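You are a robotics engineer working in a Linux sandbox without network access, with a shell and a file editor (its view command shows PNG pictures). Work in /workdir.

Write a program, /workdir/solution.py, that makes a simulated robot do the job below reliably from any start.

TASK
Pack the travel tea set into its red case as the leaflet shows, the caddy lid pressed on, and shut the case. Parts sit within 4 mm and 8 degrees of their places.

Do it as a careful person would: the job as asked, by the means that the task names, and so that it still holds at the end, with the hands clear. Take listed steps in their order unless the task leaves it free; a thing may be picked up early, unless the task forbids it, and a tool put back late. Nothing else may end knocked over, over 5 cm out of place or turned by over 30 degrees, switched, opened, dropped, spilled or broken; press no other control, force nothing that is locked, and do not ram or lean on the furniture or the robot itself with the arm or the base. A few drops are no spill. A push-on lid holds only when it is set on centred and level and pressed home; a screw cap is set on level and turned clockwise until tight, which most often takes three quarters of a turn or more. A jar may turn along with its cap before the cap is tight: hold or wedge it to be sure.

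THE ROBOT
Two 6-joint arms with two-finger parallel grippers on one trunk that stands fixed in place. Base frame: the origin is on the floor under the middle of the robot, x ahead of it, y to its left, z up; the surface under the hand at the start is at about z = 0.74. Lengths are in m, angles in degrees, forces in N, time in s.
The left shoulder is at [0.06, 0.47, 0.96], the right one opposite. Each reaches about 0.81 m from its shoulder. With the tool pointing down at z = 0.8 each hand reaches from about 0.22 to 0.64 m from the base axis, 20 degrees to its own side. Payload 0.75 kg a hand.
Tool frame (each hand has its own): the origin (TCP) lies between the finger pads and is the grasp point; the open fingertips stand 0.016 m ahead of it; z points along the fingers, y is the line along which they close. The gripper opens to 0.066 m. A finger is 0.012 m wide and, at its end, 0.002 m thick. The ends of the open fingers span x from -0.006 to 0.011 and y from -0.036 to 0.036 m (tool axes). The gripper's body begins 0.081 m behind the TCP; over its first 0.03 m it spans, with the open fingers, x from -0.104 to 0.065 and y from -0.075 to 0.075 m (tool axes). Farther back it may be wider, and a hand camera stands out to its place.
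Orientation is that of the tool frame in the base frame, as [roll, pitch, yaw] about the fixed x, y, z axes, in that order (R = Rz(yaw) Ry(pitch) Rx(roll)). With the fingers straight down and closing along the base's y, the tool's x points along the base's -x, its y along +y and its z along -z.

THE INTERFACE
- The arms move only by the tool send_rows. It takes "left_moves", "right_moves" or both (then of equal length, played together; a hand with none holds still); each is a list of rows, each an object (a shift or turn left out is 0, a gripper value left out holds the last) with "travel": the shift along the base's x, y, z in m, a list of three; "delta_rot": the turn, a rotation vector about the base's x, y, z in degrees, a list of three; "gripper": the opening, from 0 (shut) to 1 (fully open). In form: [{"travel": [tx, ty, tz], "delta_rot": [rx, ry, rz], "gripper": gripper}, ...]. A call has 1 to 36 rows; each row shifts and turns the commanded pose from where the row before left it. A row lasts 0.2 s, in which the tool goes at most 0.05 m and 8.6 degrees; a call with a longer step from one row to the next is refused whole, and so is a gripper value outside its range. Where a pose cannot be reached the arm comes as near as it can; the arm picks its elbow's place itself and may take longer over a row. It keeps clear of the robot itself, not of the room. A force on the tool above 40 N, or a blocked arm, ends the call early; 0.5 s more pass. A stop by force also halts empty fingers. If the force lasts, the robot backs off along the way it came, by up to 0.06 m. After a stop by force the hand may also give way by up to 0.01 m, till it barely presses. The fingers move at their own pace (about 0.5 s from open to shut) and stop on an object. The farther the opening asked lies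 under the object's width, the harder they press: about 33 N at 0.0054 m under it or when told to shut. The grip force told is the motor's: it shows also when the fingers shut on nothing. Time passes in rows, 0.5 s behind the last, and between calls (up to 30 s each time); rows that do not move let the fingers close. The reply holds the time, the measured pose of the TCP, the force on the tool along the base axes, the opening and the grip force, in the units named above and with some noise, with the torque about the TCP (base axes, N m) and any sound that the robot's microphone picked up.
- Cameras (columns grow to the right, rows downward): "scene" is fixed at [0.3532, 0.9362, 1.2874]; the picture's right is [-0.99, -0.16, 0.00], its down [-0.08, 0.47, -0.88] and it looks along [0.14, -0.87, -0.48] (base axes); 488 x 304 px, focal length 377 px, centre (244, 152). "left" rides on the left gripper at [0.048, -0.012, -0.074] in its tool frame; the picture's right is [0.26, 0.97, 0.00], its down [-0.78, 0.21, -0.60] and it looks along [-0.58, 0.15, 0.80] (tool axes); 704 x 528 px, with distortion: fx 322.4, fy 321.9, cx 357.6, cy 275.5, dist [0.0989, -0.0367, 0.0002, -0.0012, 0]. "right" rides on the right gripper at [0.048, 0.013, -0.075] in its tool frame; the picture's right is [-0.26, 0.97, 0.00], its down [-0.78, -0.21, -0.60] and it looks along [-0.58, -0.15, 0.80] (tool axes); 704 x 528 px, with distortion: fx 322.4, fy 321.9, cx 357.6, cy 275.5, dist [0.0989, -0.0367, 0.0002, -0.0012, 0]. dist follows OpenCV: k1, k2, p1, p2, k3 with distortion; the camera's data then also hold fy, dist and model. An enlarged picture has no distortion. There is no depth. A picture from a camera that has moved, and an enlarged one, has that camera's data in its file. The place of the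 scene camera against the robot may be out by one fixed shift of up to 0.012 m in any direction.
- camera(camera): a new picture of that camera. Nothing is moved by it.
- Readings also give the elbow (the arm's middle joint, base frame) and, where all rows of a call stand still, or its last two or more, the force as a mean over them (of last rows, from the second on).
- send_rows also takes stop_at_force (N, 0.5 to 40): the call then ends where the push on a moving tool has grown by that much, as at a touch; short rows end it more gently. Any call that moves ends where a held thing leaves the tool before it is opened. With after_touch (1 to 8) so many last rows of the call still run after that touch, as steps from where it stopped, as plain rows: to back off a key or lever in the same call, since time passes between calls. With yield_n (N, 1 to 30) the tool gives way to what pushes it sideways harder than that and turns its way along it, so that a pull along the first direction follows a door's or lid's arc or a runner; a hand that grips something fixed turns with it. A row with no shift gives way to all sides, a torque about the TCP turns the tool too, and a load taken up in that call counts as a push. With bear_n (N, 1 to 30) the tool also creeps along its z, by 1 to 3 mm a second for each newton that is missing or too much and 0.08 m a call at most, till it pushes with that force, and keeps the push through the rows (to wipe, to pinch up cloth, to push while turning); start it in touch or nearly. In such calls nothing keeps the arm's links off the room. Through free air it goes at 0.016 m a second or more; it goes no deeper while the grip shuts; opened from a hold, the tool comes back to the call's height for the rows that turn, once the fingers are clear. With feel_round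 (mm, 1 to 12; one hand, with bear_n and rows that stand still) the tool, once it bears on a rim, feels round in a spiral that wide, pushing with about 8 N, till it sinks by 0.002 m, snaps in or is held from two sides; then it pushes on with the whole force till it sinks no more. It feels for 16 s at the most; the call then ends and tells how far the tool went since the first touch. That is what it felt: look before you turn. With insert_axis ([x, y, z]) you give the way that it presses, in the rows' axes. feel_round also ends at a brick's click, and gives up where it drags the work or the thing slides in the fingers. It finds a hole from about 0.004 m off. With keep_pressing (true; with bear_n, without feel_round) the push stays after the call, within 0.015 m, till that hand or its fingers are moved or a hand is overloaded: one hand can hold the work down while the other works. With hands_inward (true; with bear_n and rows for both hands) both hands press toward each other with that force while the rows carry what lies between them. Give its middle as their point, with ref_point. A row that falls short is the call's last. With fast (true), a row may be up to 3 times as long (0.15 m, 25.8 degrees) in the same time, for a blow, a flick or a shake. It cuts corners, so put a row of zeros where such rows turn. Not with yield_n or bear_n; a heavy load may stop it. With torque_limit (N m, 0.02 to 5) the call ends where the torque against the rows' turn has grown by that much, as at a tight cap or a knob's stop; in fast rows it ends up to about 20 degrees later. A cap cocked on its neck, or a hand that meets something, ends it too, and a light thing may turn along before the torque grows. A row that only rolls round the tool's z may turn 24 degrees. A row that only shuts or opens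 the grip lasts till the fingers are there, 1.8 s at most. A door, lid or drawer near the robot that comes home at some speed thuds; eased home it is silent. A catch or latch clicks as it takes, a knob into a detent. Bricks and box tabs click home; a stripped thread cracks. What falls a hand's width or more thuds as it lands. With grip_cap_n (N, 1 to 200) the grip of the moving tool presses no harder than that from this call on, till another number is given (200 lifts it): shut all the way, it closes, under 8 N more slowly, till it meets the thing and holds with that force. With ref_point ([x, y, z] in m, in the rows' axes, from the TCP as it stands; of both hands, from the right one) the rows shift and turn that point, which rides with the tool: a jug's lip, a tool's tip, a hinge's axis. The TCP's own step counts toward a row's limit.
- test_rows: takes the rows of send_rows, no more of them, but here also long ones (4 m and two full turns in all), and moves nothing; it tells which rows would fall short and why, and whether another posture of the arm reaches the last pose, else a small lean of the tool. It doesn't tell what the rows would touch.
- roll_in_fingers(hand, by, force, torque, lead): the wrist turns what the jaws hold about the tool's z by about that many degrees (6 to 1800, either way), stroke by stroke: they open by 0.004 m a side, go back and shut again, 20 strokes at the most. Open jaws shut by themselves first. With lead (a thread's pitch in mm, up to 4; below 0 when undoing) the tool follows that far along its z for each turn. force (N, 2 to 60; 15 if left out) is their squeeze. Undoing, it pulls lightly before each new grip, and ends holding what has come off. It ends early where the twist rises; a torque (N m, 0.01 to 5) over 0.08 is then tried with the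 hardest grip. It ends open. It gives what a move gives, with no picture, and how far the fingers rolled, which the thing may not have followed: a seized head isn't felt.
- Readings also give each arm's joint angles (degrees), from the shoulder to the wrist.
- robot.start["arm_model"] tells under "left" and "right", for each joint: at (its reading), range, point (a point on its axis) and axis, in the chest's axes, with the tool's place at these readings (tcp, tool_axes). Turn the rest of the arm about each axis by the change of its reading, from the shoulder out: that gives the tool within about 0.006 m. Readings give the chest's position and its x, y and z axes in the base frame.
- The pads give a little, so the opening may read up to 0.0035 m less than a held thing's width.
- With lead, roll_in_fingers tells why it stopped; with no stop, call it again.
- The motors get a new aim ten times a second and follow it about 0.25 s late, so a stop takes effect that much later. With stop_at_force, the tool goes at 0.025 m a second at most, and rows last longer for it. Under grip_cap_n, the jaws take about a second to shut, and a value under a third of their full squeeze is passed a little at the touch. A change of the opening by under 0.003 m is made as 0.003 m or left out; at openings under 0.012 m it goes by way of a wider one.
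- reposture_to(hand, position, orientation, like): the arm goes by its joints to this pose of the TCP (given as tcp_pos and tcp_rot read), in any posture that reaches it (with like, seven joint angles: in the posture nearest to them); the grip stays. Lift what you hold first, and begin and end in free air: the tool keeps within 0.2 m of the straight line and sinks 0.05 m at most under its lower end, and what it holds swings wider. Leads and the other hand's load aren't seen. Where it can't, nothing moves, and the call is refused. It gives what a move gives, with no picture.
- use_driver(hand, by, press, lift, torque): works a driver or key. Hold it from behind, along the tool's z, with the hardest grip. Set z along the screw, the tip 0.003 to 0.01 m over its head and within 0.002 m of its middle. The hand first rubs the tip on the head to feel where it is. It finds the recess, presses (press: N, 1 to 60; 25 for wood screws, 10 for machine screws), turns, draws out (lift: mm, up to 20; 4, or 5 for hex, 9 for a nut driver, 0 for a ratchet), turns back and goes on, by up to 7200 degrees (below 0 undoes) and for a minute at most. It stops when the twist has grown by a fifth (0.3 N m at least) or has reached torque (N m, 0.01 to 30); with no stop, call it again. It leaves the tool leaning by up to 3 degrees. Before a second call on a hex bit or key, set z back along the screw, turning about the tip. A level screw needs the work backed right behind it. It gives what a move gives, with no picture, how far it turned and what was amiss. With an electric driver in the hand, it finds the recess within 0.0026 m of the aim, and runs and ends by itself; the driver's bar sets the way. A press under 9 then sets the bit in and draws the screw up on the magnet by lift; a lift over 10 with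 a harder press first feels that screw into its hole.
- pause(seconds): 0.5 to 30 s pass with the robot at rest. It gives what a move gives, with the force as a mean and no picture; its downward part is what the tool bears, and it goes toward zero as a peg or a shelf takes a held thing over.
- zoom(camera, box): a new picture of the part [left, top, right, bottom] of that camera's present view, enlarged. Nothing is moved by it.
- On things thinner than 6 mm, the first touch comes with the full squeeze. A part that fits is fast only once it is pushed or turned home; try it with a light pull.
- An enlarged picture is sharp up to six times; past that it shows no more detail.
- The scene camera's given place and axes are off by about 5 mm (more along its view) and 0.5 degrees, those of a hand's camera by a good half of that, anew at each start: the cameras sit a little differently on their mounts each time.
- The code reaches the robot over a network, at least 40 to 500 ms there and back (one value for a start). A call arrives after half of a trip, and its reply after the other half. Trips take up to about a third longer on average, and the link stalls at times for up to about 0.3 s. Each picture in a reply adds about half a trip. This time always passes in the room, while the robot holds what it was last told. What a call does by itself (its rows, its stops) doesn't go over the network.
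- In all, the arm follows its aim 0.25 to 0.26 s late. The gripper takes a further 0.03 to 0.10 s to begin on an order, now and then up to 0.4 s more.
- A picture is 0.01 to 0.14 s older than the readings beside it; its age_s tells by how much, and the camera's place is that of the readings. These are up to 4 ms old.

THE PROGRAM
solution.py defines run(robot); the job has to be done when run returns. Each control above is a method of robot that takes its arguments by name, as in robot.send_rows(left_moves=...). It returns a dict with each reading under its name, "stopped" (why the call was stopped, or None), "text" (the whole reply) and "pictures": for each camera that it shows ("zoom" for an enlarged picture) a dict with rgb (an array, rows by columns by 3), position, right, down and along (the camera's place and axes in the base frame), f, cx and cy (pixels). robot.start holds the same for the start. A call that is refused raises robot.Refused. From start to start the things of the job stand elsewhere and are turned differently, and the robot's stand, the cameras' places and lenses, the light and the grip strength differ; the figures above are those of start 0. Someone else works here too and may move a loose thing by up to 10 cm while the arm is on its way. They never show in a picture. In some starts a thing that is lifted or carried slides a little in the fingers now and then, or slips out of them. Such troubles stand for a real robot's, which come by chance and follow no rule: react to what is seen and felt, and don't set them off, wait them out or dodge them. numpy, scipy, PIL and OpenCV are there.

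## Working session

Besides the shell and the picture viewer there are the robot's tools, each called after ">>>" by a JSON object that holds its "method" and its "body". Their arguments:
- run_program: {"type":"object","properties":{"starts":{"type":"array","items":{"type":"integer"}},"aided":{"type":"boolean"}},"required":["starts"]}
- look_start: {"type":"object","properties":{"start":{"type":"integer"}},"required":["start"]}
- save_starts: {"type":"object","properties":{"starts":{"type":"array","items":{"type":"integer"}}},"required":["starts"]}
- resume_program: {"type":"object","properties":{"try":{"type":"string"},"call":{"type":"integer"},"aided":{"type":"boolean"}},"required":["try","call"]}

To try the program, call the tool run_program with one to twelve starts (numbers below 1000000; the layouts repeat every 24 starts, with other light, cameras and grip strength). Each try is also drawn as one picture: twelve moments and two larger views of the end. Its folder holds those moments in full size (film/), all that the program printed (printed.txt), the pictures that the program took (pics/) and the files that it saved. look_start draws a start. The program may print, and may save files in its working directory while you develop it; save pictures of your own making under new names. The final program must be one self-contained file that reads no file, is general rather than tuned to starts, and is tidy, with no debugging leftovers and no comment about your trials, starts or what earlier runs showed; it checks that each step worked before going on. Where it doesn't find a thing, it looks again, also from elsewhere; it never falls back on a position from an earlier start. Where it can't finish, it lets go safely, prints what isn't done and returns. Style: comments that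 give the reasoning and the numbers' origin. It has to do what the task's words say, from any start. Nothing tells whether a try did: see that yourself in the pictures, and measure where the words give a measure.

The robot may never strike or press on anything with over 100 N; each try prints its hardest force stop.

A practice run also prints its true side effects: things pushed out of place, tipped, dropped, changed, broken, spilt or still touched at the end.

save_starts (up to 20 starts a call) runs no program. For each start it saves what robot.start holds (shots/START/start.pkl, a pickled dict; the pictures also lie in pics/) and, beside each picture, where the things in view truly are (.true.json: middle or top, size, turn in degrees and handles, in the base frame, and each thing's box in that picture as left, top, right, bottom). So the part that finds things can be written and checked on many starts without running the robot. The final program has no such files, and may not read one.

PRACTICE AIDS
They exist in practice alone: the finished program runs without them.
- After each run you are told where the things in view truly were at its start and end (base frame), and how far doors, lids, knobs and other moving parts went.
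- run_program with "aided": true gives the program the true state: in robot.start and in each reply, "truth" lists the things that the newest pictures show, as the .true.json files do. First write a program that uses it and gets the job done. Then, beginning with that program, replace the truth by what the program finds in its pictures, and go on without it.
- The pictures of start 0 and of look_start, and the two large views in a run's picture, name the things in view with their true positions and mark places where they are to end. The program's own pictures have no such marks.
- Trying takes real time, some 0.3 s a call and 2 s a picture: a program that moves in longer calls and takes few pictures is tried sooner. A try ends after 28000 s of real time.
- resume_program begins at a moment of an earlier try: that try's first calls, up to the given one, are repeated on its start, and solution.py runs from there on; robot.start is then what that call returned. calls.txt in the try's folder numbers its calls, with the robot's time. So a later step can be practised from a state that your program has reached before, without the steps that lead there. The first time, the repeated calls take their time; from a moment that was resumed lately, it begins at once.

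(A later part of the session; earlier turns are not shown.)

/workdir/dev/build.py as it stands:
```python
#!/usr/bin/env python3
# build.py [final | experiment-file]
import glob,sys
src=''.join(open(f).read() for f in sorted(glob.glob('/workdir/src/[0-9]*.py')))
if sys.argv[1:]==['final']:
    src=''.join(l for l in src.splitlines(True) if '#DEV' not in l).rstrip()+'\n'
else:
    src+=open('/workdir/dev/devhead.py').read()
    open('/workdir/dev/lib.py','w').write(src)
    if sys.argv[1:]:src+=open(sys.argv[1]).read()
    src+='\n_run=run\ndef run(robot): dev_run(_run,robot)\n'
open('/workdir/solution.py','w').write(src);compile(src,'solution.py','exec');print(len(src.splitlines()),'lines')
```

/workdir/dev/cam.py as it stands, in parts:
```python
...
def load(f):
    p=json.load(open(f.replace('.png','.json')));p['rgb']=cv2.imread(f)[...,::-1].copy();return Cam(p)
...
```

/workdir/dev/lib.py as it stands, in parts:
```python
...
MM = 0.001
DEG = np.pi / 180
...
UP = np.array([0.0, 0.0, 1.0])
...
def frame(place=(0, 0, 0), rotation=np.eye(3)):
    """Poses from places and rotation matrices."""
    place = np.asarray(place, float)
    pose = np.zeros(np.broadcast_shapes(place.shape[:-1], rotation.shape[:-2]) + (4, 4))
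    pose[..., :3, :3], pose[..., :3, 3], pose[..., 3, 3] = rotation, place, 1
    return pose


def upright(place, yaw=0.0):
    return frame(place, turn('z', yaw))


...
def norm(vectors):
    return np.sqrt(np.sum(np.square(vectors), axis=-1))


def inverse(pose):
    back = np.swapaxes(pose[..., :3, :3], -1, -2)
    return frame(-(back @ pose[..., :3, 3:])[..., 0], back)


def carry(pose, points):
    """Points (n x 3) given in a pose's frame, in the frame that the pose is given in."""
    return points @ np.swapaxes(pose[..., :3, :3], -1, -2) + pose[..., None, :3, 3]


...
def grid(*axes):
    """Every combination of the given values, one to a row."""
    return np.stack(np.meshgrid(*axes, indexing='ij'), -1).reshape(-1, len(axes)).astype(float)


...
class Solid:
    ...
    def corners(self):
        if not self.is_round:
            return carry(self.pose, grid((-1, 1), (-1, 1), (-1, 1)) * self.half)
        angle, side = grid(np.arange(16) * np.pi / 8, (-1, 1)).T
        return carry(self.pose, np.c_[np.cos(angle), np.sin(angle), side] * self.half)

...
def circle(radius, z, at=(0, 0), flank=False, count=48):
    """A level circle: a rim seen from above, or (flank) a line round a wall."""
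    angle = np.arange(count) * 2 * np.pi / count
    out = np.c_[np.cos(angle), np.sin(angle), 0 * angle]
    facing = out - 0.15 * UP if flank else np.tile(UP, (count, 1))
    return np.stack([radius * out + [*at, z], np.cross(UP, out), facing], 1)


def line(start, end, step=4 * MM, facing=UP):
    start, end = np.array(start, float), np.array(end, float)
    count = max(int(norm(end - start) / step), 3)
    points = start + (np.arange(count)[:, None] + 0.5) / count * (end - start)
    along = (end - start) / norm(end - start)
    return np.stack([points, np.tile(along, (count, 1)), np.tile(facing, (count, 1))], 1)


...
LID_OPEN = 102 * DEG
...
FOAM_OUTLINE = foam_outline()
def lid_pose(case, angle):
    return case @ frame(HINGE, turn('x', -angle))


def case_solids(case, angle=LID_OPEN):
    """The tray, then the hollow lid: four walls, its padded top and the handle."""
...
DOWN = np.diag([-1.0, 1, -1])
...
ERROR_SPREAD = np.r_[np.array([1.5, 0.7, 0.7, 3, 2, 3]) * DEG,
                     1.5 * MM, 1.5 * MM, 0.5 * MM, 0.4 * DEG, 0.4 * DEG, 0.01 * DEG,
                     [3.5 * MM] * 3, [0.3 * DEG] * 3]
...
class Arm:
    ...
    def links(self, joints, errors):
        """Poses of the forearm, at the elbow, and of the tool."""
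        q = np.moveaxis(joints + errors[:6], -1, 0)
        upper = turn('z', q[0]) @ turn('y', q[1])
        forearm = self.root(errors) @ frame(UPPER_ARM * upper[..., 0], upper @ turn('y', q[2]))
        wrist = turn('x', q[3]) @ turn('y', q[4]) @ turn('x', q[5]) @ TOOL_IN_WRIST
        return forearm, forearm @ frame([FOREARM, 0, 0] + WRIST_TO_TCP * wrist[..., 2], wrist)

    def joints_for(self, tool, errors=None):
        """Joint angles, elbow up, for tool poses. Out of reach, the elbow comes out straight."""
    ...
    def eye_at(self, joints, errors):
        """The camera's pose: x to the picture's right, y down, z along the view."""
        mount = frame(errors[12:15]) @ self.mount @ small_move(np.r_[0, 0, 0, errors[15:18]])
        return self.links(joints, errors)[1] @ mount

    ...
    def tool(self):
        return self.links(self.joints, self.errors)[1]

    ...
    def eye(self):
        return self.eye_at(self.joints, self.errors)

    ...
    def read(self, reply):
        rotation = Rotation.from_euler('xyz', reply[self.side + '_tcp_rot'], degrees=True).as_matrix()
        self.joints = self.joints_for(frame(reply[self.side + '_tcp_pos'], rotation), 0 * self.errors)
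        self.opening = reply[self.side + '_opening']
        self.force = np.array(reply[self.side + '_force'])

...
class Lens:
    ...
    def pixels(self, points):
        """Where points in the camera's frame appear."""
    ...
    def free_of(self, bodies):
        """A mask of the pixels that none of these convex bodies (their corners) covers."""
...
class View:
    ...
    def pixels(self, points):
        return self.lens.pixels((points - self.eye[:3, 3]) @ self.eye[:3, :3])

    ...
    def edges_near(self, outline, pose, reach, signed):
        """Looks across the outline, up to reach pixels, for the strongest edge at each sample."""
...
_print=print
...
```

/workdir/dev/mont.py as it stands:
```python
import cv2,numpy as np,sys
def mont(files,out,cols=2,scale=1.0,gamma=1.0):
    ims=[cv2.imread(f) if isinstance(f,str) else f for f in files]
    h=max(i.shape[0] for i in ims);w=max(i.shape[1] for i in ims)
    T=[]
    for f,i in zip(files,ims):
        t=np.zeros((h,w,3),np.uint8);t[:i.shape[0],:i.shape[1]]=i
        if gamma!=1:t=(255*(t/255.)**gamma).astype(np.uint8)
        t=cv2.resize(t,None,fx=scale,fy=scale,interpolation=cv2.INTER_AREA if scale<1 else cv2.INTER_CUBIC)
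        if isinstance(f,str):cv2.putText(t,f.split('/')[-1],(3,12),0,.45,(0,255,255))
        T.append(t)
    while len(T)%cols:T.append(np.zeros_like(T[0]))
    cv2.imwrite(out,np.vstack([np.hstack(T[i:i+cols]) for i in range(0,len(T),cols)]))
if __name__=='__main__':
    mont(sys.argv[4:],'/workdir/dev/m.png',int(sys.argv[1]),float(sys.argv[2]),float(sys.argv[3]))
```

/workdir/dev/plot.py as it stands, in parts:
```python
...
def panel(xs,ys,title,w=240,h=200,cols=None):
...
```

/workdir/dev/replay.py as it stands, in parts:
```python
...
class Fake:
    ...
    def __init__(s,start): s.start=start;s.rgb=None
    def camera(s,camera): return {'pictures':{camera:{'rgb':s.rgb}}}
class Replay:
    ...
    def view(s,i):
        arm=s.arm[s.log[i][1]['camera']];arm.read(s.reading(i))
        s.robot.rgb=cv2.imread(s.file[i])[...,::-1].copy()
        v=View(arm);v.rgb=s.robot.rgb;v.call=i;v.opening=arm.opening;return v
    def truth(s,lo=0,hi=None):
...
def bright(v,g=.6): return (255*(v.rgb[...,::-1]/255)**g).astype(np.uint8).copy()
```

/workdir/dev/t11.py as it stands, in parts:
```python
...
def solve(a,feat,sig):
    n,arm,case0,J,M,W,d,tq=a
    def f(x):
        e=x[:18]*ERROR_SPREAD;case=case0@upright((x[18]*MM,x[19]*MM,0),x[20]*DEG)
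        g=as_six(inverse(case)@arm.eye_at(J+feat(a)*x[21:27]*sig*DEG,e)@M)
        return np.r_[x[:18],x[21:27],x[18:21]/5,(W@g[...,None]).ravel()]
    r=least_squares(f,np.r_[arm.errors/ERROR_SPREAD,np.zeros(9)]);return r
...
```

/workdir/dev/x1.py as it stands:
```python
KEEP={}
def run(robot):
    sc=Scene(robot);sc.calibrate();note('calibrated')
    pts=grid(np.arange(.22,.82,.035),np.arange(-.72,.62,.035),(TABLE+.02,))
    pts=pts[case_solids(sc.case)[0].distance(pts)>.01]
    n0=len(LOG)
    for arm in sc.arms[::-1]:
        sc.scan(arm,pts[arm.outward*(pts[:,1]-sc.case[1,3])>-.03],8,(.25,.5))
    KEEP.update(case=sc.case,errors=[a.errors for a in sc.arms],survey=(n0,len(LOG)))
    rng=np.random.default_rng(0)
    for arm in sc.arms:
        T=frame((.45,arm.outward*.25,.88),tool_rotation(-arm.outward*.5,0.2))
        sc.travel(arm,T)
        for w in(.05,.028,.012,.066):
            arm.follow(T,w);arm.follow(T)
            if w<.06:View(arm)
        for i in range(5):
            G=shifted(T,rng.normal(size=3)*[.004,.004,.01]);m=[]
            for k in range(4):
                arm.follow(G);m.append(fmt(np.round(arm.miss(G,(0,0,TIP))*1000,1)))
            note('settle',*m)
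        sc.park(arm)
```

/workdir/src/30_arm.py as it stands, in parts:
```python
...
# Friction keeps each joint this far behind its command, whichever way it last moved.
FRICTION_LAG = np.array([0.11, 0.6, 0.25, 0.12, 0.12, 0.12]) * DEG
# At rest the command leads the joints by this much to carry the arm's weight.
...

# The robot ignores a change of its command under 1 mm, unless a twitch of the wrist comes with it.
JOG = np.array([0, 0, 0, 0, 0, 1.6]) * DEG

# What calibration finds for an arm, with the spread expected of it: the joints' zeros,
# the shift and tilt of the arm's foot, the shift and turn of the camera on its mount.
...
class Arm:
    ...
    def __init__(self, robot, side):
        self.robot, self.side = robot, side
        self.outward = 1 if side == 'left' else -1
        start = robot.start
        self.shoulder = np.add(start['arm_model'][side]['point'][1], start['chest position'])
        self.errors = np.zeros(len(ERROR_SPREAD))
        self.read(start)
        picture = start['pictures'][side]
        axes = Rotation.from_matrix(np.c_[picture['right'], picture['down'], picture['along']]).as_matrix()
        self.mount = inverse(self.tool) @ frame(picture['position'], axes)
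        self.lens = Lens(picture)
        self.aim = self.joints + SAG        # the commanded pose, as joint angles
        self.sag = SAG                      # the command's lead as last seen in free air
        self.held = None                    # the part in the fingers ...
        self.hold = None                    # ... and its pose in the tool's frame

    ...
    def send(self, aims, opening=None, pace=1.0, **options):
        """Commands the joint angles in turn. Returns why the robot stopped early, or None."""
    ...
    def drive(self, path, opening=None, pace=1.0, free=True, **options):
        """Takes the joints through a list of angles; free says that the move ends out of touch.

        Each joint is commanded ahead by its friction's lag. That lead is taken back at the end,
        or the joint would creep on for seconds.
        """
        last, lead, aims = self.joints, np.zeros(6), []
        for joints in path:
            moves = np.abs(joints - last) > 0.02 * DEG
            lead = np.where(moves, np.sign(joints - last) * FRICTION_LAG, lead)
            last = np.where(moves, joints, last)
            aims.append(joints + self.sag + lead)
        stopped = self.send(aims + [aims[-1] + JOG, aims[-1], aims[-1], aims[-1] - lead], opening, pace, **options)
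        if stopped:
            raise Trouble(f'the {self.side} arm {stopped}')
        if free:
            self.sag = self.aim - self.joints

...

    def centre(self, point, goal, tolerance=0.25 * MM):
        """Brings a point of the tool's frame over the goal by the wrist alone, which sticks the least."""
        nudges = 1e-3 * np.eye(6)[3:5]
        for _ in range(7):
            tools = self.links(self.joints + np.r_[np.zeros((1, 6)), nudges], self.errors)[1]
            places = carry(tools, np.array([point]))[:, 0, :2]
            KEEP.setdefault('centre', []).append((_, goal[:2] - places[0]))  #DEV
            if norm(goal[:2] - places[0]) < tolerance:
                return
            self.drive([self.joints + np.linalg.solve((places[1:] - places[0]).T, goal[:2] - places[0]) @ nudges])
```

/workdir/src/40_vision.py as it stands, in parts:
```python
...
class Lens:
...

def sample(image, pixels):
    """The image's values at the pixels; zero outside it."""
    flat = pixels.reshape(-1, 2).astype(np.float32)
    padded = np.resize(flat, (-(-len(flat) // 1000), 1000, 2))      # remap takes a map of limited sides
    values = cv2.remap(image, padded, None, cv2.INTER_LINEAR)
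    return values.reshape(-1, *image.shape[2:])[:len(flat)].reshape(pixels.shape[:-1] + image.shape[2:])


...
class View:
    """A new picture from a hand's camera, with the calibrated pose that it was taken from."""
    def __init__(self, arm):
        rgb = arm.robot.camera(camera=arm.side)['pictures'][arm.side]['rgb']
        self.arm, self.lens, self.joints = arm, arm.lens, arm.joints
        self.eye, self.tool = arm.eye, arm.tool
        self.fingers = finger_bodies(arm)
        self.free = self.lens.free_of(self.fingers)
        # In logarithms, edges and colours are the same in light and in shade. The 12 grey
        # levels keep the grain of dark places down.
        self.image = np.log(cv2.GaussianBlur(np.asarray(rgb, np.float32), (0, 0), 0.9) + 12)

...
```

View /workdir/dev/m.png

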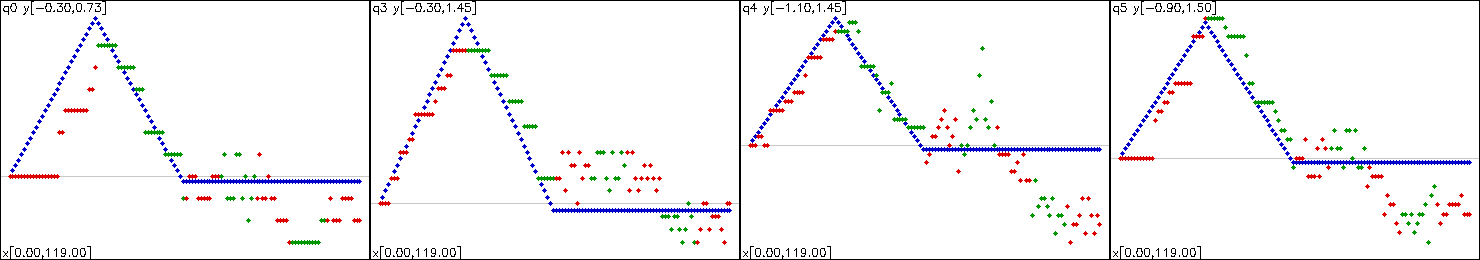

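```bash
cd /workdir/dev && cat > t19.py <<'EOF'
from replay import *
import sys,plot
rows=[]
for f in ('012_start0','011_start0','011_start17'):
    R=Replay(f);arm=R.arm['right']
    C=frame(arm.links(arm.aim,0*arm.errors)[1][:3,3],DOWN);E=[]
    for i,(n,k,o) in enumerate(R.log):
        for r in k.get('right_moves',[]):
            C=frame(C[:3,3]+r['travel'],Rotation.from_rotvec(r['delta_rot'],degrees=True).as_matrix()@C[:3,:3])
        arm.read(o);E.append(np.r_[(arm.joints-arm.joints_for(C))/DEG,(arm.tool-C)[:3,3]/MM,Rotation.from_matrix(arm.tool[:3,:3]@C[:3,:3].T).as_rotvec()/DEG])
        F=np.r_[o['right_force'],o['right_torque']]
        Jm=np.array([np.r_[(arm.links(arm.joints+1e-4*e,0*arm.errors)[1]-arm.tool)[:3,3],Rotation.from_matrix(arm.links(arm.joints+1e-4*e,0*arm.errors)[1][:3,:3]@arm.tool[:3,:3].T).as_rotvec()]/1e-4 for e in np.eye(6)])
        E[-1]=np.r_[E[-1],Jm@F]
    E=np.array(E)[2:];n=np.arange(len(E))
    rows.append([plot.panel(n,E[:,j],f'q{j}-aim',h=140) for j in range(6)])
    if f=='012_start0':
        rows.append([plot.panel(n,E[:,6+j],f'cart{j}',h=140) for j in range(6)])
        rows.append([plot.panel(n,E[:,12+j],f'tau{j}',h=140) for j in range(6)])
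    if f!='011_start17':rows.append([plot.panel(E[:,j],E[:,12+j],f'tau{j} v q-aim',h=140) for j in range(6)])
plot.grid(rows)
EOF
python3 t19.py
```

```text
(no output)
```

View /workdir/dev/m.png

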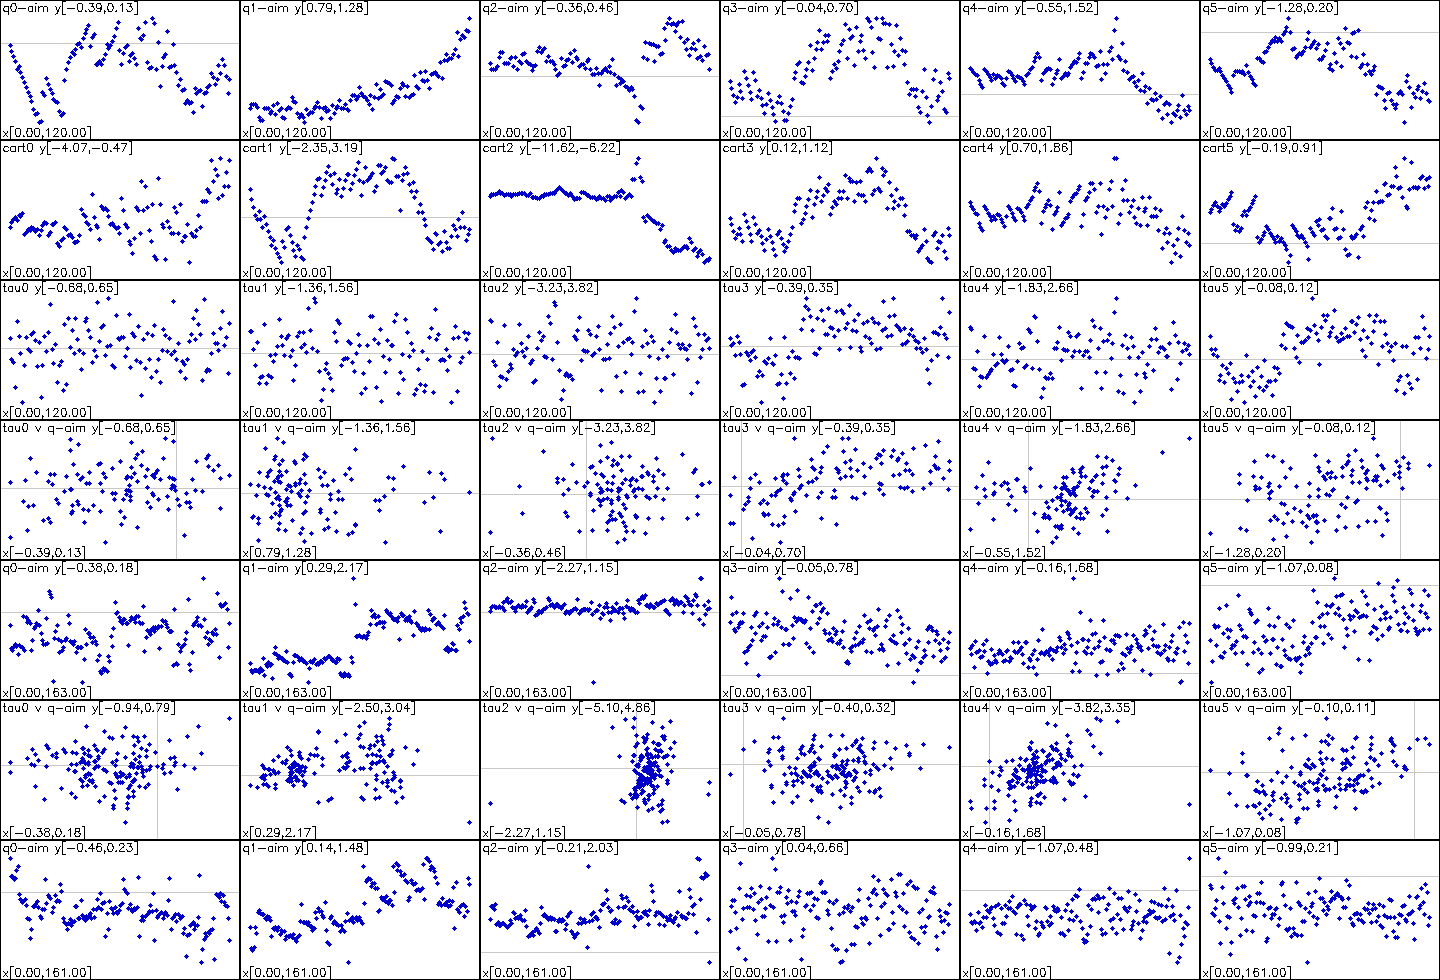

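```bash
cd /workdir/dev
python3 - <<'EOF'
p='/workdir/src/30_arm.py';s=open(p).read()
s=s.replace("""# The robot ignores a change of its command under 1 mm, unless a twitch of the wrist comes with it.
JOG = np.array([0, 0, 0, 0, 0, 1.6]) * DEG

""","")
s=s.replace("[0.11, 0.6, 0.25, 0.12, 0.12, 0.12]","[0.12, 0.65, 0.27, 0.06, 0, 0]")
s=s.replace("aims + [aims[-1] + JOG, aims[-1], aims[-1], aims[-1] - lead]","aims + [aims[-1], aims[-1], aims[-1] - lead]")
s=s.replace("tolerance=0.25 * MM","tolerance=0.3 * MM").replace("for _ in range(7):\n            tools","for _ in range(14):\n            tools")
s=s.replace("""            self.drive([self.joints + np.linalg.solve((places[1:] - places[0]).T, goal[:2] - places[0]) @ nudges])
""","""            # The joints go in jerks of about 0.2 degrees, so a full correction tends to overshoot.
            self.send([self.aim + 0.7 * np.linalg.solve((places[1:] - places[0]).T, goal[:2] - places[0]) @ nudges])
""")
open(p,'w').write(s)
p='/workdir/src/40_vision.py';s=open(p).read()
s=s.replace("""        rgb = arm.robot.camera(camera=arm.side)['pictures'][arm.side]['rgb']
""","""        picture = arm.robot.camera(camera=arm.side)['pictures'][arm.side]
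        # The arm creeps on after a move, so its pose is taken from the picture's own data.
        arm.joints = arm.joints_for(camera_pose(picture) @ inverse(arm.mount), 0 * arm.errors)
""").replace("np.asarray(rgb, np.float32)","np.asarray(picture['rgb'], np.float32)")
s=s.replace("def sample(image","""def camera_pose(picture):
    axes = np.c_[picture['right'], picture['down'], picture['along']]
    return frame(picture['position'], Rotation.from_matrix(axes).as_matrix())


def sample(image""")
open(p,'w').write(s)
p='/workdir/src/30_arm.py';s=open(p).read()
s=s.replace("""        picture = start['pictures'][side]
        axes = Rotation.from_matrix(np.c_[picture['right'], picture['down'], picture['along']]).as_matrix()
        self.mount = inverse(self.tool) @ frame(picture['position'], axes)
        self.lens = Lens(picture)
""","""        self.mount = inverse(self.tool) @ camera_pose(start['pictures'][side])
        self.lens = Lens(start['pictures'][side])
""")
open(p,'w').write(s)
p='replay.py';s=open(p).read()
s=s.replace("{camera:{'rgb':s.rgb}}","{camera:dict(s.pic,rgb=s.rgb)}").replace("        v=View(arm)","        s.robot.pic=s.log[i][2]['pictures'][arm.side]\n        v=View(arm)")
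open(p,'w').write(s)
EOF
./build.py x1.py; rm S8b.pkl; python3 t11.py
```

```text
948 lines
[0.57 0.15 0.45 0.16 0.12 0.08]
none [1.79 1.94 1.15 1.01 1.43 1.99 1.62 2.4  1.56 2.13 1.17 1.36] [-0.  0. -0. -0. -0. -0.] [0. 0. 0. 0. 0. 0.]
[[ 1.19 -0.12 -0.07 -4.41  1.81 -2.33 -0.04  0.14 -1.14 -0.6   0.02  0.    0.01 -3.15 -0.19  0.1   0.11  0.07]
 [-0.39  0.57 -0.31  0.95  2.05  0.6   0.01 -0.08 -0.72 -0.09 -0.34 -0.    7.25 -1.37 -6.7   0.02 -0.1  -0.07]
 [ 0.68  0.22 -0.4  -1.39  0.73  0.52 -0.01  0.07 -1.68 -0.11 -0.14  0.    0.92 -1.05  2.7   0.07 -0.18 -0.12]
 [ 0.18  0.09 -0.35  0.2   2.34 -1.81  0.05 -0.03 -0.66  0.02  0.08  0.    1.85 -1.87 -2.92 -0.41  0.32  0.23]
 [-0.62 -0.07 -0.25  2.7   0.62  2.45 -0.03 -0.08 -1.09  0.3   0.26 -0.   -0.32  1.05  0.64 -0.01  0.16  0.14]
 [ 0.61  0.54 -0.37 -1.05  1.25  4.13 -0.13  0.19 -0.58 -0.45 -0.11  0.    0.82  0.79  2.7  -0.07  0.3   0.27]
 [-0.23  0.27 -0.46  1.1   2.58 -0.41  0.   -0.03 -0.42  0.29  0.24 -0.   -0.34 -2.51  3.16 -0.12  0.18  0.15]
 [-0.07 -0.06 -0.23  0.69  3.12  0.2  -0.04  0.04  0.54 -0.14  0.51  0.   -3.17 -1.78  0.4   0.23  0.29  0.24]
 [-2.13  0.03 -0.55  4.05  1.51  0.75  0.1  -0.25 -0.97  0.33  0.27 -0.   -3.75 -2.41  2.1  -0.29  0.02  0.04]
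 [-0.59 -0.11 -0.09 -0.73 -4.49 -1.41 -0.19  0.22  0.87  0.08  0.17 -0.    1.67  1.03 -1.93 -0.07 -0.04 -0.06]
 [ 1.13  0.05 -0.13 -2.83 -1.11 -1.49 -0.2  -0.01 -0.11  0.    0.18  0.   -0.77 -1.27 -2.01  0.04 -0.12 -0.1 ]
 [-0.03 -0.01  0.22 -0.18 -1.71 -0.06 -0.17  0.17  0.44 -0.19 -0.   -0.   -1.49 -0.62  3.45 -0.37 -0.02 -0.01]]
dir [1.62 1.9  1.09 0.94 1.35 1.94 1.49 2.07 1.52 1.89 1.14 1.32] [ 0.02  0.01  0.   -0.   -0.   -0.  ] [0.02 0.02 0.02 0.02 0.02 0.02]
torque [1.65 1.77 1.05 0.96 1.31 1.97 1.6  2.25 1.51 2.09 1.16 1.34] [ 0.   -0.06 -0.04  0.    0.03 -0.05] [0.   0.09 0.24 0.07 0.09 0.09]
signtq [1.72 1.77 1.09 0.97 1.32 1.94 1.56 2.24 1.52 2.07 1.16 1.35] [ 0.   -0.07 -0.06  0.02 -0.01 -0.02] [0.   0.18 0.27 0.04 0.07 0.03]
```

```bash
cd /workdir/dev && cat > t20.py <<'EOF'
from replay import *
import copy
np.set_printoptions(precision=2,suppress=True,linewidth=200)
D=pickle.load(open('S8b.pkl','rb'));E=pickle.load(open('E8.pkl','rb'));k=0;RES=[];EE=[]
for n,S in D.items():
    R=Replay(f'008_start{n}')
    for arm in R.scene.arms:
        own=[s for s in S if s[0]==arm.side];J=np.array([s[1] for s in own])
        def f(x,free):
            e=x[:18]*ERROR_SPREAD;case=R.scene.case@upright((x[18]*MM,x[19]*MM,0),x[20]*DEG)
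            y=x[21:]*free
            L=copy.copy(arm.lens);L.focal=L.focal*(1+y[1]*.01);L.centre=L.centre+y[2:4];L.distortion=L.distortion+[y[4]*.01,0,0,0,0]
            P=inverse(arm.eye_at(J,e))@case
            r=[np.sum((L.pixels(carry(p,FOAM_OUTLINE[s[5][2],0]))-s[5][0])*s[5][1],-1)+y[0] for p,s in zip(P,own)]
            return np.r_[x[:18]*.5,x[18:]/20,np.concatenate(r)]
        out=[]
        for free in ([1,0,0,0,0],[1,1,1,1,1]):
            r=least_squares(f,np.r_[E[k]/ERROR_SPREAD,np.zeros(8)],args=(np.array(free),),loss='soft_l1',f_scale=.5);out.append(r)
        lib._print(n,arm.side[0],*[f'{np.mean(np.abs(r.fun[26:])):.3f}' for r in out],r.x[21:],out[0].x[12:15]*3.5,r.x[12:15]*3.5)
        RES.append((np.concatenate([s[5][2] for s in own]),r.fun[26:]));k+=1;EE.append(out[0].x[:18]*ERROR_SPREAD)
i,r=map(np.concatenate,zip(*RES));m=np.array([np.median(r[i==j]) if (i==j).any() else 0 for j in range(len(FOAM_OUTLINE))])
for h in range(7):
    a=np.arange(32)*np.pi/16;lib._print(h,np.linalg.lstsq(np.c_[np.ones(32),np.cos(a),np.sin(a)],m[32*h:32*h+32],rcond=None)[0])
lib._print(m[224:])
EOF
python3 t20.py
```

```text
0 r 0.277 0.275 [-0.41 -0.24 -0.    0.15 -0.11] [-0.39 -2.59 -0.5 ] [-0.78 -2.67  0.31]
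0 l 0.268 0.266 [-0.5  -0.15  0.57 -0.5   0.11] [ 6.68 -1.81 -7.34] [ 6.42 -1.68 -6.64]
5 r 0.187 0.185 [-0.2  -0.15  0.2  -0.26  0.06] [ 1.1  -0.64  2.52] [ 0.86 -0.75  3.02]
5 l 0.209 0.205 [-0.2  -0.08  0.39 -0.58  0.37] [ 1.59 -1.41 -3.05] [ 1.49 -1.34 -2.88]
14 r 0.282 0.274 [-0.23 -0.38  0.44  0.33  0.04] [-0.51  0.56  0.46] [-1.72  0.59  1.48]
14 l 0.266 0.264 [-0.52 -0.09 -0.27  0.24 -0.15] [0.78 0.56 3.37] [0.43 0.55 3.92]
15 r 0.281 0.280 [-0.37  0.33  0.47  0.19  0.24] [ 0.07 -2.18  3.23] [ 0.63 -2.04  1.68]
15 l 0.403 0.391 [-0.32  0.78 -1.92  3.4  -0.22] [-3.66 -2.53 -0.09] [-1.94 -3.43 -4.93]
16 r 0.230 0.227 [-0.5   0.06  0.5   0.18  0.08] [-3.72 -2.38  2.18] [-3.72 -2.29  1.87]
16 l 0.366 0.352 [-0.39  0.29  0.8   1.64 -0.01] [ 1.34  2.12 -2.1 ] [ 1.6   2.17 -3.67]
17 r 0.219 0.219 [-0.31  0.3   0.01  0.39  0.01] [-0.85 -1.14 -2.15] [-0.24 -0.84 -3.31]
17 l 0.240 0.239 [-0.4   0.07  0.37 -0.   -0.27] [-1.93 -0.81  3.43] [-1.91 -0.68  3.6 ]
0 [ 0.02  0.04 -0.02]
1 [-0.01 -0.   -0.01]
2 [-0.   -0.04 -0.01]
3 [ 0.11  0.01 -0.07]
4 [ 0.1  -0.01 -0.08]
5 [ 0.1  -0.02 -0.08]
6 [ 0.1  -0.   -0.09]
[-0.01 -0.1  -0.18 -0.19 -0.2  -0.19 -0.2  -0.2  -0.2  -0.17 -0.18 -0.21 -0.21 -0.17 -0.21 -0.19 -0.22 -0.18 -0.23 -0.18 -0.2  -0.15 -0.09 -0.05 -0.05  0.01 -0.12 -0.2  -0.18 -0.23 -0.22 -0.23 -0.22
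 -0.19 -0.22 -0.2  -0.23 -0.19 -0.24 -0.22 -0.25 -0.22 -0.23 -0.22 -0.22 -0.2  -0.23 -0.16 -0.06 -0.1  -0.14 -0.11 -0.11 -0.21 -0.21 -0.24 -0.25 -0.21 -0.25 -0.22 -0.23 -0.24 -0.23 -0.16 -0.07 -0.11
 -0.18 -0.16 -0.08 -0.12 -0.19 -0.24 -0.21 -0.18 -0.17 -0.12 -0.13 -0.13 -0.18 -0.21 -0.22 -0.14 -0.03 -0.1  -0.11 -0.09  0.19  0.19  0.21  0.26  0.27  0.31  0.27  0.24  0.23  0.25  0.2   0.18  0.21
  0.23  0.24  0.27  0.24  0.26  0.22  0.21  0.26  0.27 -0.04 -0.07 -0.04 -0.04 -0.   -0.05 -0.05 -0.06 -0.03 -0.01 -0.07  0.01 -0.03  0.02  0.01 -0.17 -0.14 -0.08 -0.13 -0.02 -0.04 -0.1  -0.13 -0.07
 -0.11 -0.09 -0.06 -0.07 -0.1  -0.14 -0.12 -0.1  -0.07 -0.13 -0.12 -0.12 -0.07  0.03  0.06 -0.    0.04  0.07 -0.03 -0.01 -0.01  0.05  0.05 -0.01  0.02  0.05 -0.03  0.03]
```

```bash
cd /workdir/dev && cat > t21.py <<'EOF'
from replay import *
from mont import mont
E=pickle.load(open('E8.pkl','rb'));k=0;T=[]
for n in (0,5,14,15,16,17):
    R=Replay(f'008_start{n}')
    for arm in R.scene.arms:
        arm.errors=E[k];k+=1
        if n not in(0,5):continue
        V=[R.view(i) for i in R.calls if R.log[i][1]['camera']==arm.side]
        if n==5:
            v=V[-2];im=bright(v,.5)
        else:
            V=[v for v in V if v.opening>.065];v=V[0]
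            im=(255*(np.mean([w.rgb for w in V],0)[...,::-1]/255)**.5).astype(np.uint8).copy()
        for f in v.fingers:
            for p in v.lens.pixels(f):cv2.circle(im,tuple(int(x) for x in np.clip(p,-5000,5000)),2,(0,0,255),-1)
        cv2.drawContours(im,cv2.findContours(v.free,cv2.RETR_LIST,cv2.CHAIN_APPROX_NONE)[0],-1,(0,255,0));T.append(im)
mont(T,'m.png',2,1)
EOF
python3 t21.py
```

```text
(no output)
```

View /workdir/dev/m.png

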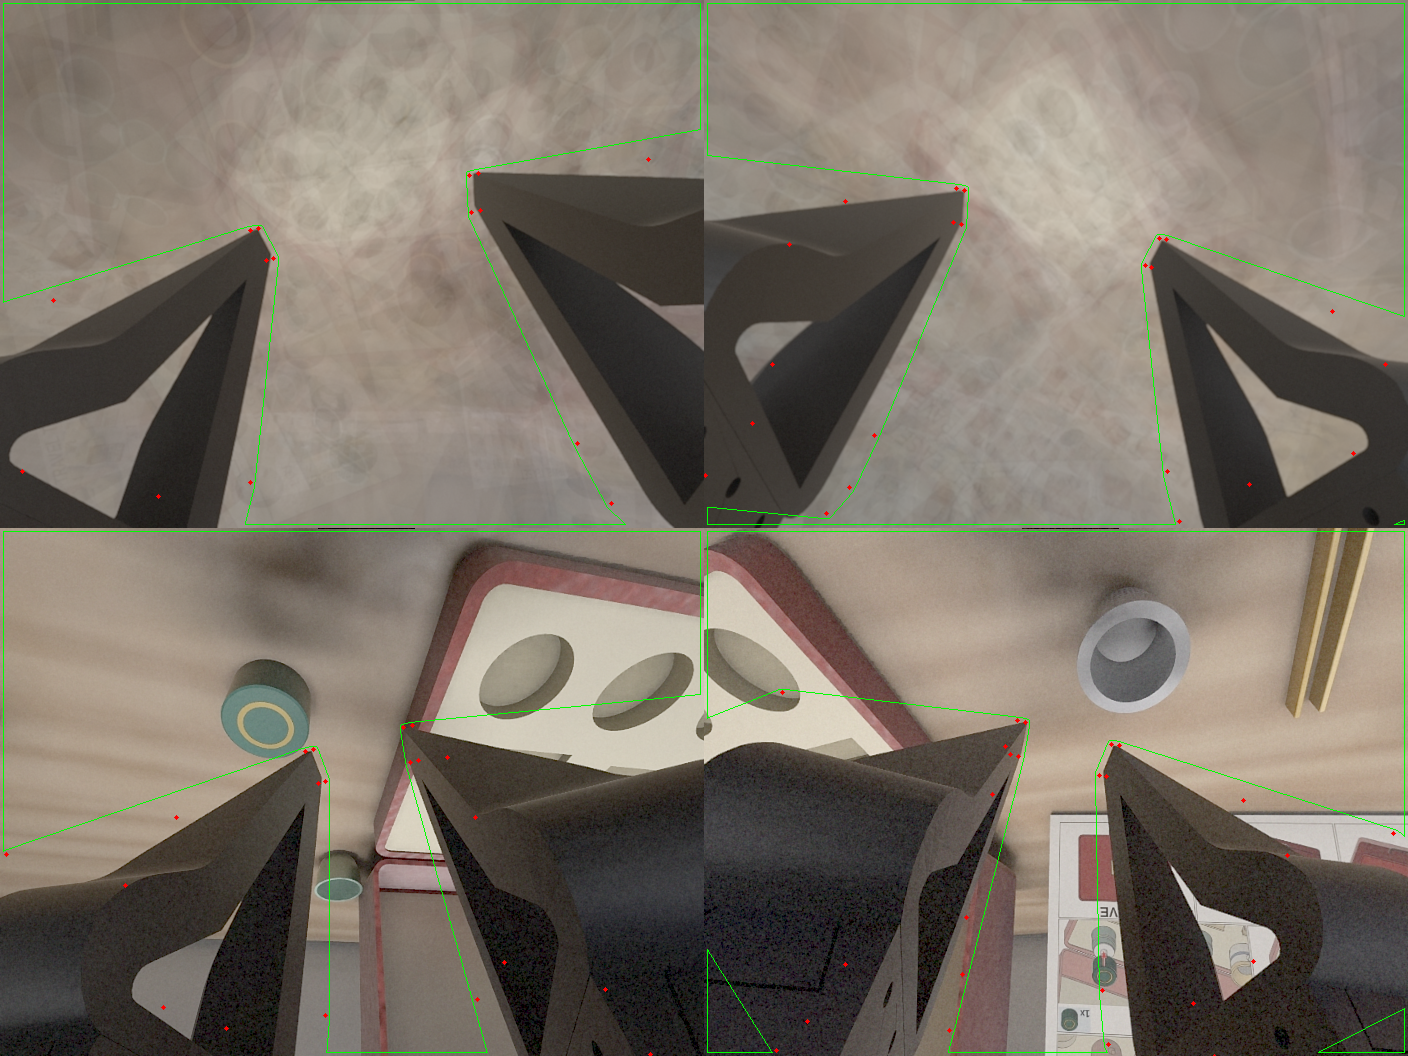

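```bash
cd /workdir/dev && cat > t22.py <<'EOF'
from replay import *
from mont import mont
E=pickle.load(open('E8.pkl','rb'));T=[]
R=Replay('008_start5')
for arm,e in zip(R.scene.arms,E[2:4]):
    arm.errors=e
    V=[R.view(i) for i in R.calls if R.log[i][1]['camera']==arm.side]
    for v,side in ((V[-6],-1),(V[-6],1),(V[-2],1 if arm.side=='left' else -1)):
        g=grid(np.arange(20,-70,-.2),np.arange(-40,45,.2));P=np.c_[g[:,1],np.full(len(g),side*v.opening/2/MM),g[:,0]]*MM
        px=v.pixels(carry(v.tool,P)).reshape(450,425,2).astype(np.float32)
        im=cv2.remap(bright(v,.4),px,None,cv2.INTER_LINEAR)
        for k in range(0,450,50):cv2.line(im,(0,k),(425,k),(0,255,255) if k==100 else (0,140,0));cv2.line(im,(k,0),(k,450),(0,255,255) if k==200 else (0,140,0))
        T.append(im)
mont(T,'m.png',3,1)
T=[]
def wire(im,v,s,c):
    P=s.corners()
    for a in range(8):
        for b in (1,2,4):
            if not a&b:
                L=np.linspace(P[a],P[a|b],12)
                if ((L-v.eye[:3,3])@v.eye[:3,2]).min()>.02:cv2.polylines(im,[np.round(v.pixels(L)).astype(np.int32)],False,c)
best=[]
for k,n in enumerate((0,5,14,15,16,17)):
    R=Replay(f'008_start{n}')
    for i in R.calls[:38]:
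        v=R.view(i);L=lid_pose(R.scene.case,LID_OPEN);pts=np.r_[case_solids(R.scene.case)[-1].corners(),case_solids(R.scene.case)[3].corners()]
        best.append((sample(v.free,v.pixels(pts)).sum()-norm(v.eye[:3,3]-pts[0]),n,i))
for _,n,i in sorted(best)[::-1][:4]:
    R=Replay(f'008_start{n}');v=R.view(i);im=bright(v,.5)
    for s in case_solids(R.scene.case):wire(im,v,s,(0,255,0))
    T.append(im);lib._print(n,i)
mont(T,'m2.png',2,1)
EOF
python3 t22.py
```

```text
17 32
15 45
16 9
0 7
```

View /workdir/dev/m.png

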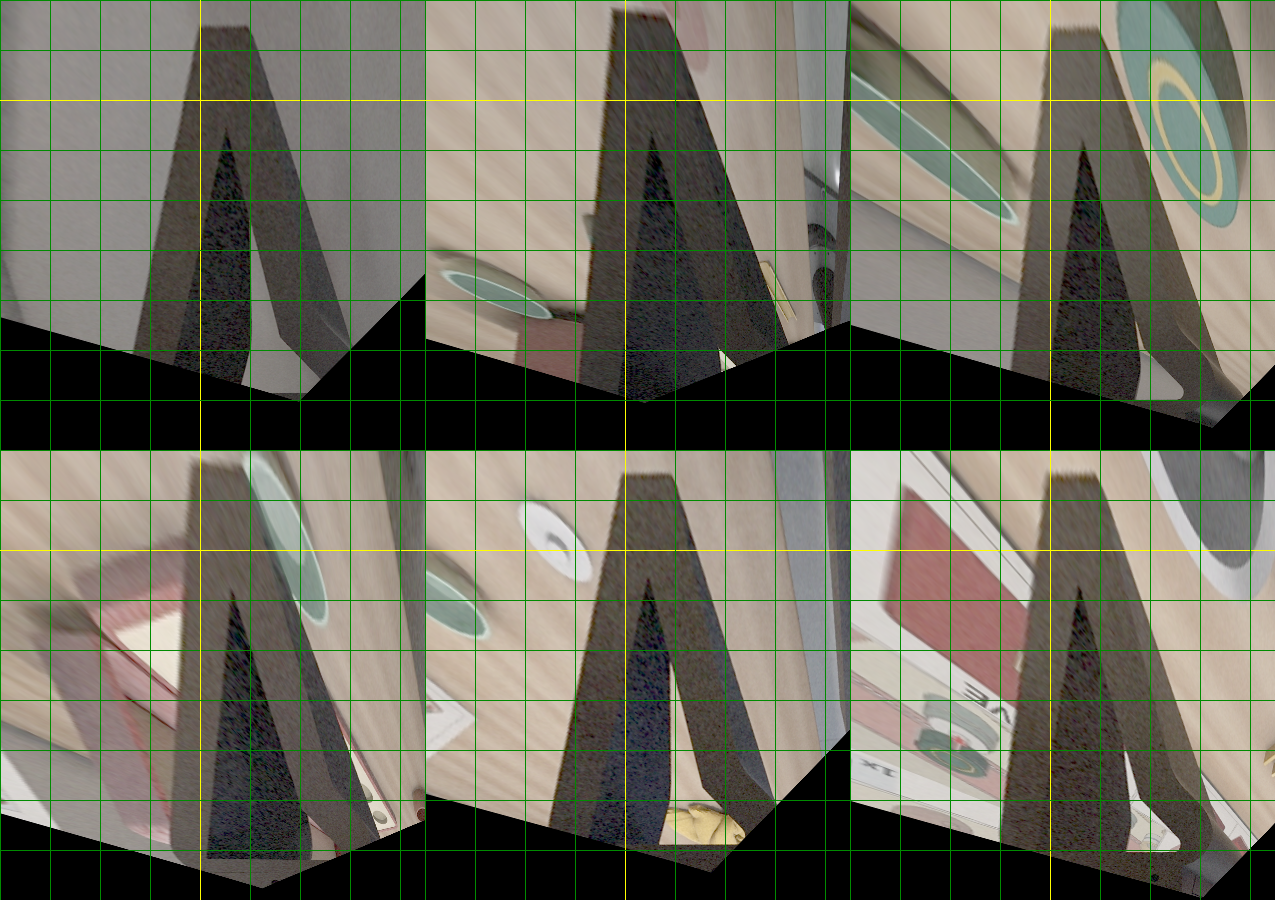

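View /workdir/dev/m2.png

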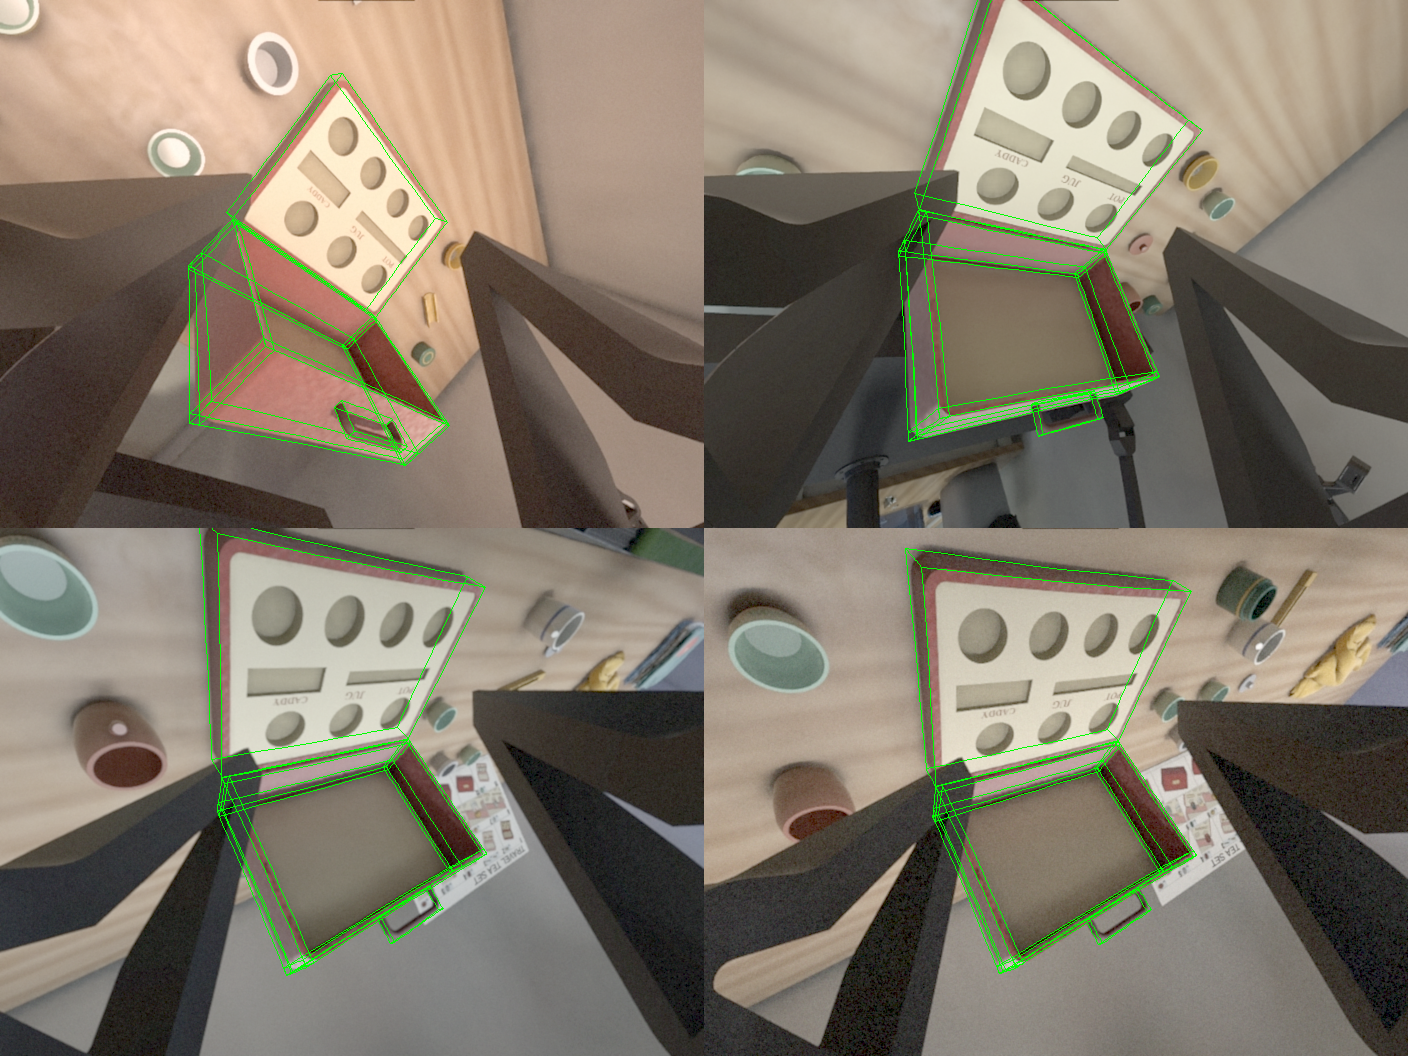

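```bash
cd /workdir/dev && cat > t23.py <<'EOF'
from replay import *
np.set_printoptions(precision=2,suppress=True,linewidth=200)
E=pickle.load(open('E8.pkl','rb'));k=0;V=[]
for n in (0,5,14,15,16,17):
    R=Replay(f'008_start{n}')
    for arm in R.scene.arms:
        arm.errors=E[k]
        W=[R.view(i) for i in R.calls if R.log[i][1]['camera']==arm.side]
        O=[v for v in W if v.opening>.065];O[0].image=np.mean([v.image for v in O],0)
        for v in [O[0]]+[v for v in W if v.opening<.06]:
            v.free=v.lens.free_of([]);V.append((k,v))
        k+=1
def outl(p,o,d):
    z,xl,xh,y0,XL,YL,XH,YH,yh=p;L=[]
    for s in(-1,1):
        Y=lambda y:s*(o/2/MM+y)
        for a,b,n in(((xl+1,Y(y0),z),(xh-1,Y(y0),z),8),((xl,Y(y0),z),(XL,Y(YL),-35),20),((xh,Y(yh),z),(XH,Y(YH),-35),20)):
            a,b=np.array(a),np.array(b);t=np.linspace(.05,.95,n)[:,None]
            L.append(np.stack([(a+t*(b-a)-d)*MM,np.tile((b-a)/norm(b-a),(n,1)),np.tile(-UP,(n,1))],1))
    return np.concatenate(L)
x=np.r_[13.7,0,10,-.7,-12,1,26,0,-.7,np.zeros(36)]
for reach in(14,8,4,3):
    ed=[v.edges_near(outl(x[:9],v.opening,x[9+3*k:12+3*k]),v.tool,reach,False) for k,v in V]
    def f(x):return np.concatenate([x[9:]*2]+[np.sum((v.pixels(carry(v.tool,outl(x[:9],v.opening,x[9+3*k:12+3*k])[:,0]))-e[0])*e[1],-1)[e[2]] for (k,v),e in zip(V,ed)])
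    r=least_squares(f,x,loss='soft_l1',f_scale=.5);x=r.x;lib._print(x[:9],np.median(np.abs(r.fun)))
lib._print(x[9:].reshape(-1,3).T,[round(v.opening,4) for k,v in V[:4]])
EOF
python3 t23.py
```

```text
[ 15.85  -1.15   8.75   0.1  -18.25   4.54  26.11   1.36   0.84] 0.504813288199942
[ 15.88  -1.16   8.86   0.1  -19.61   5.25  25.89   1.97   1.03] 0.5134308704600938
[ 15.9   -1.19   8.91   0.11 -19.51   5.2   25.76   2.38   0.77] 0.43150470518349127
[ 15.9   -1.19   8.93   0.11 -19.42   5.16  25.7    2.53   0.63] 0.4044475901390732
[[-0.53  0.1  -0.01  0.06 -0.23  0.11 -0.37  0.39  0.16  0.02  0.4  -0.37]
 [-0.46 -0.28  0.66 -0.39  0.26  0.33  0.38 -0.01 -0.09  0.5   0.35  0.24]
 [-0.23  0.15 -0.36 -0.29  0.19  0.02  0.27 -0.04  0.66 -0.1   0.43 -0.82]] [0.066, 0.0502, 0.0281, 0.0119]
```

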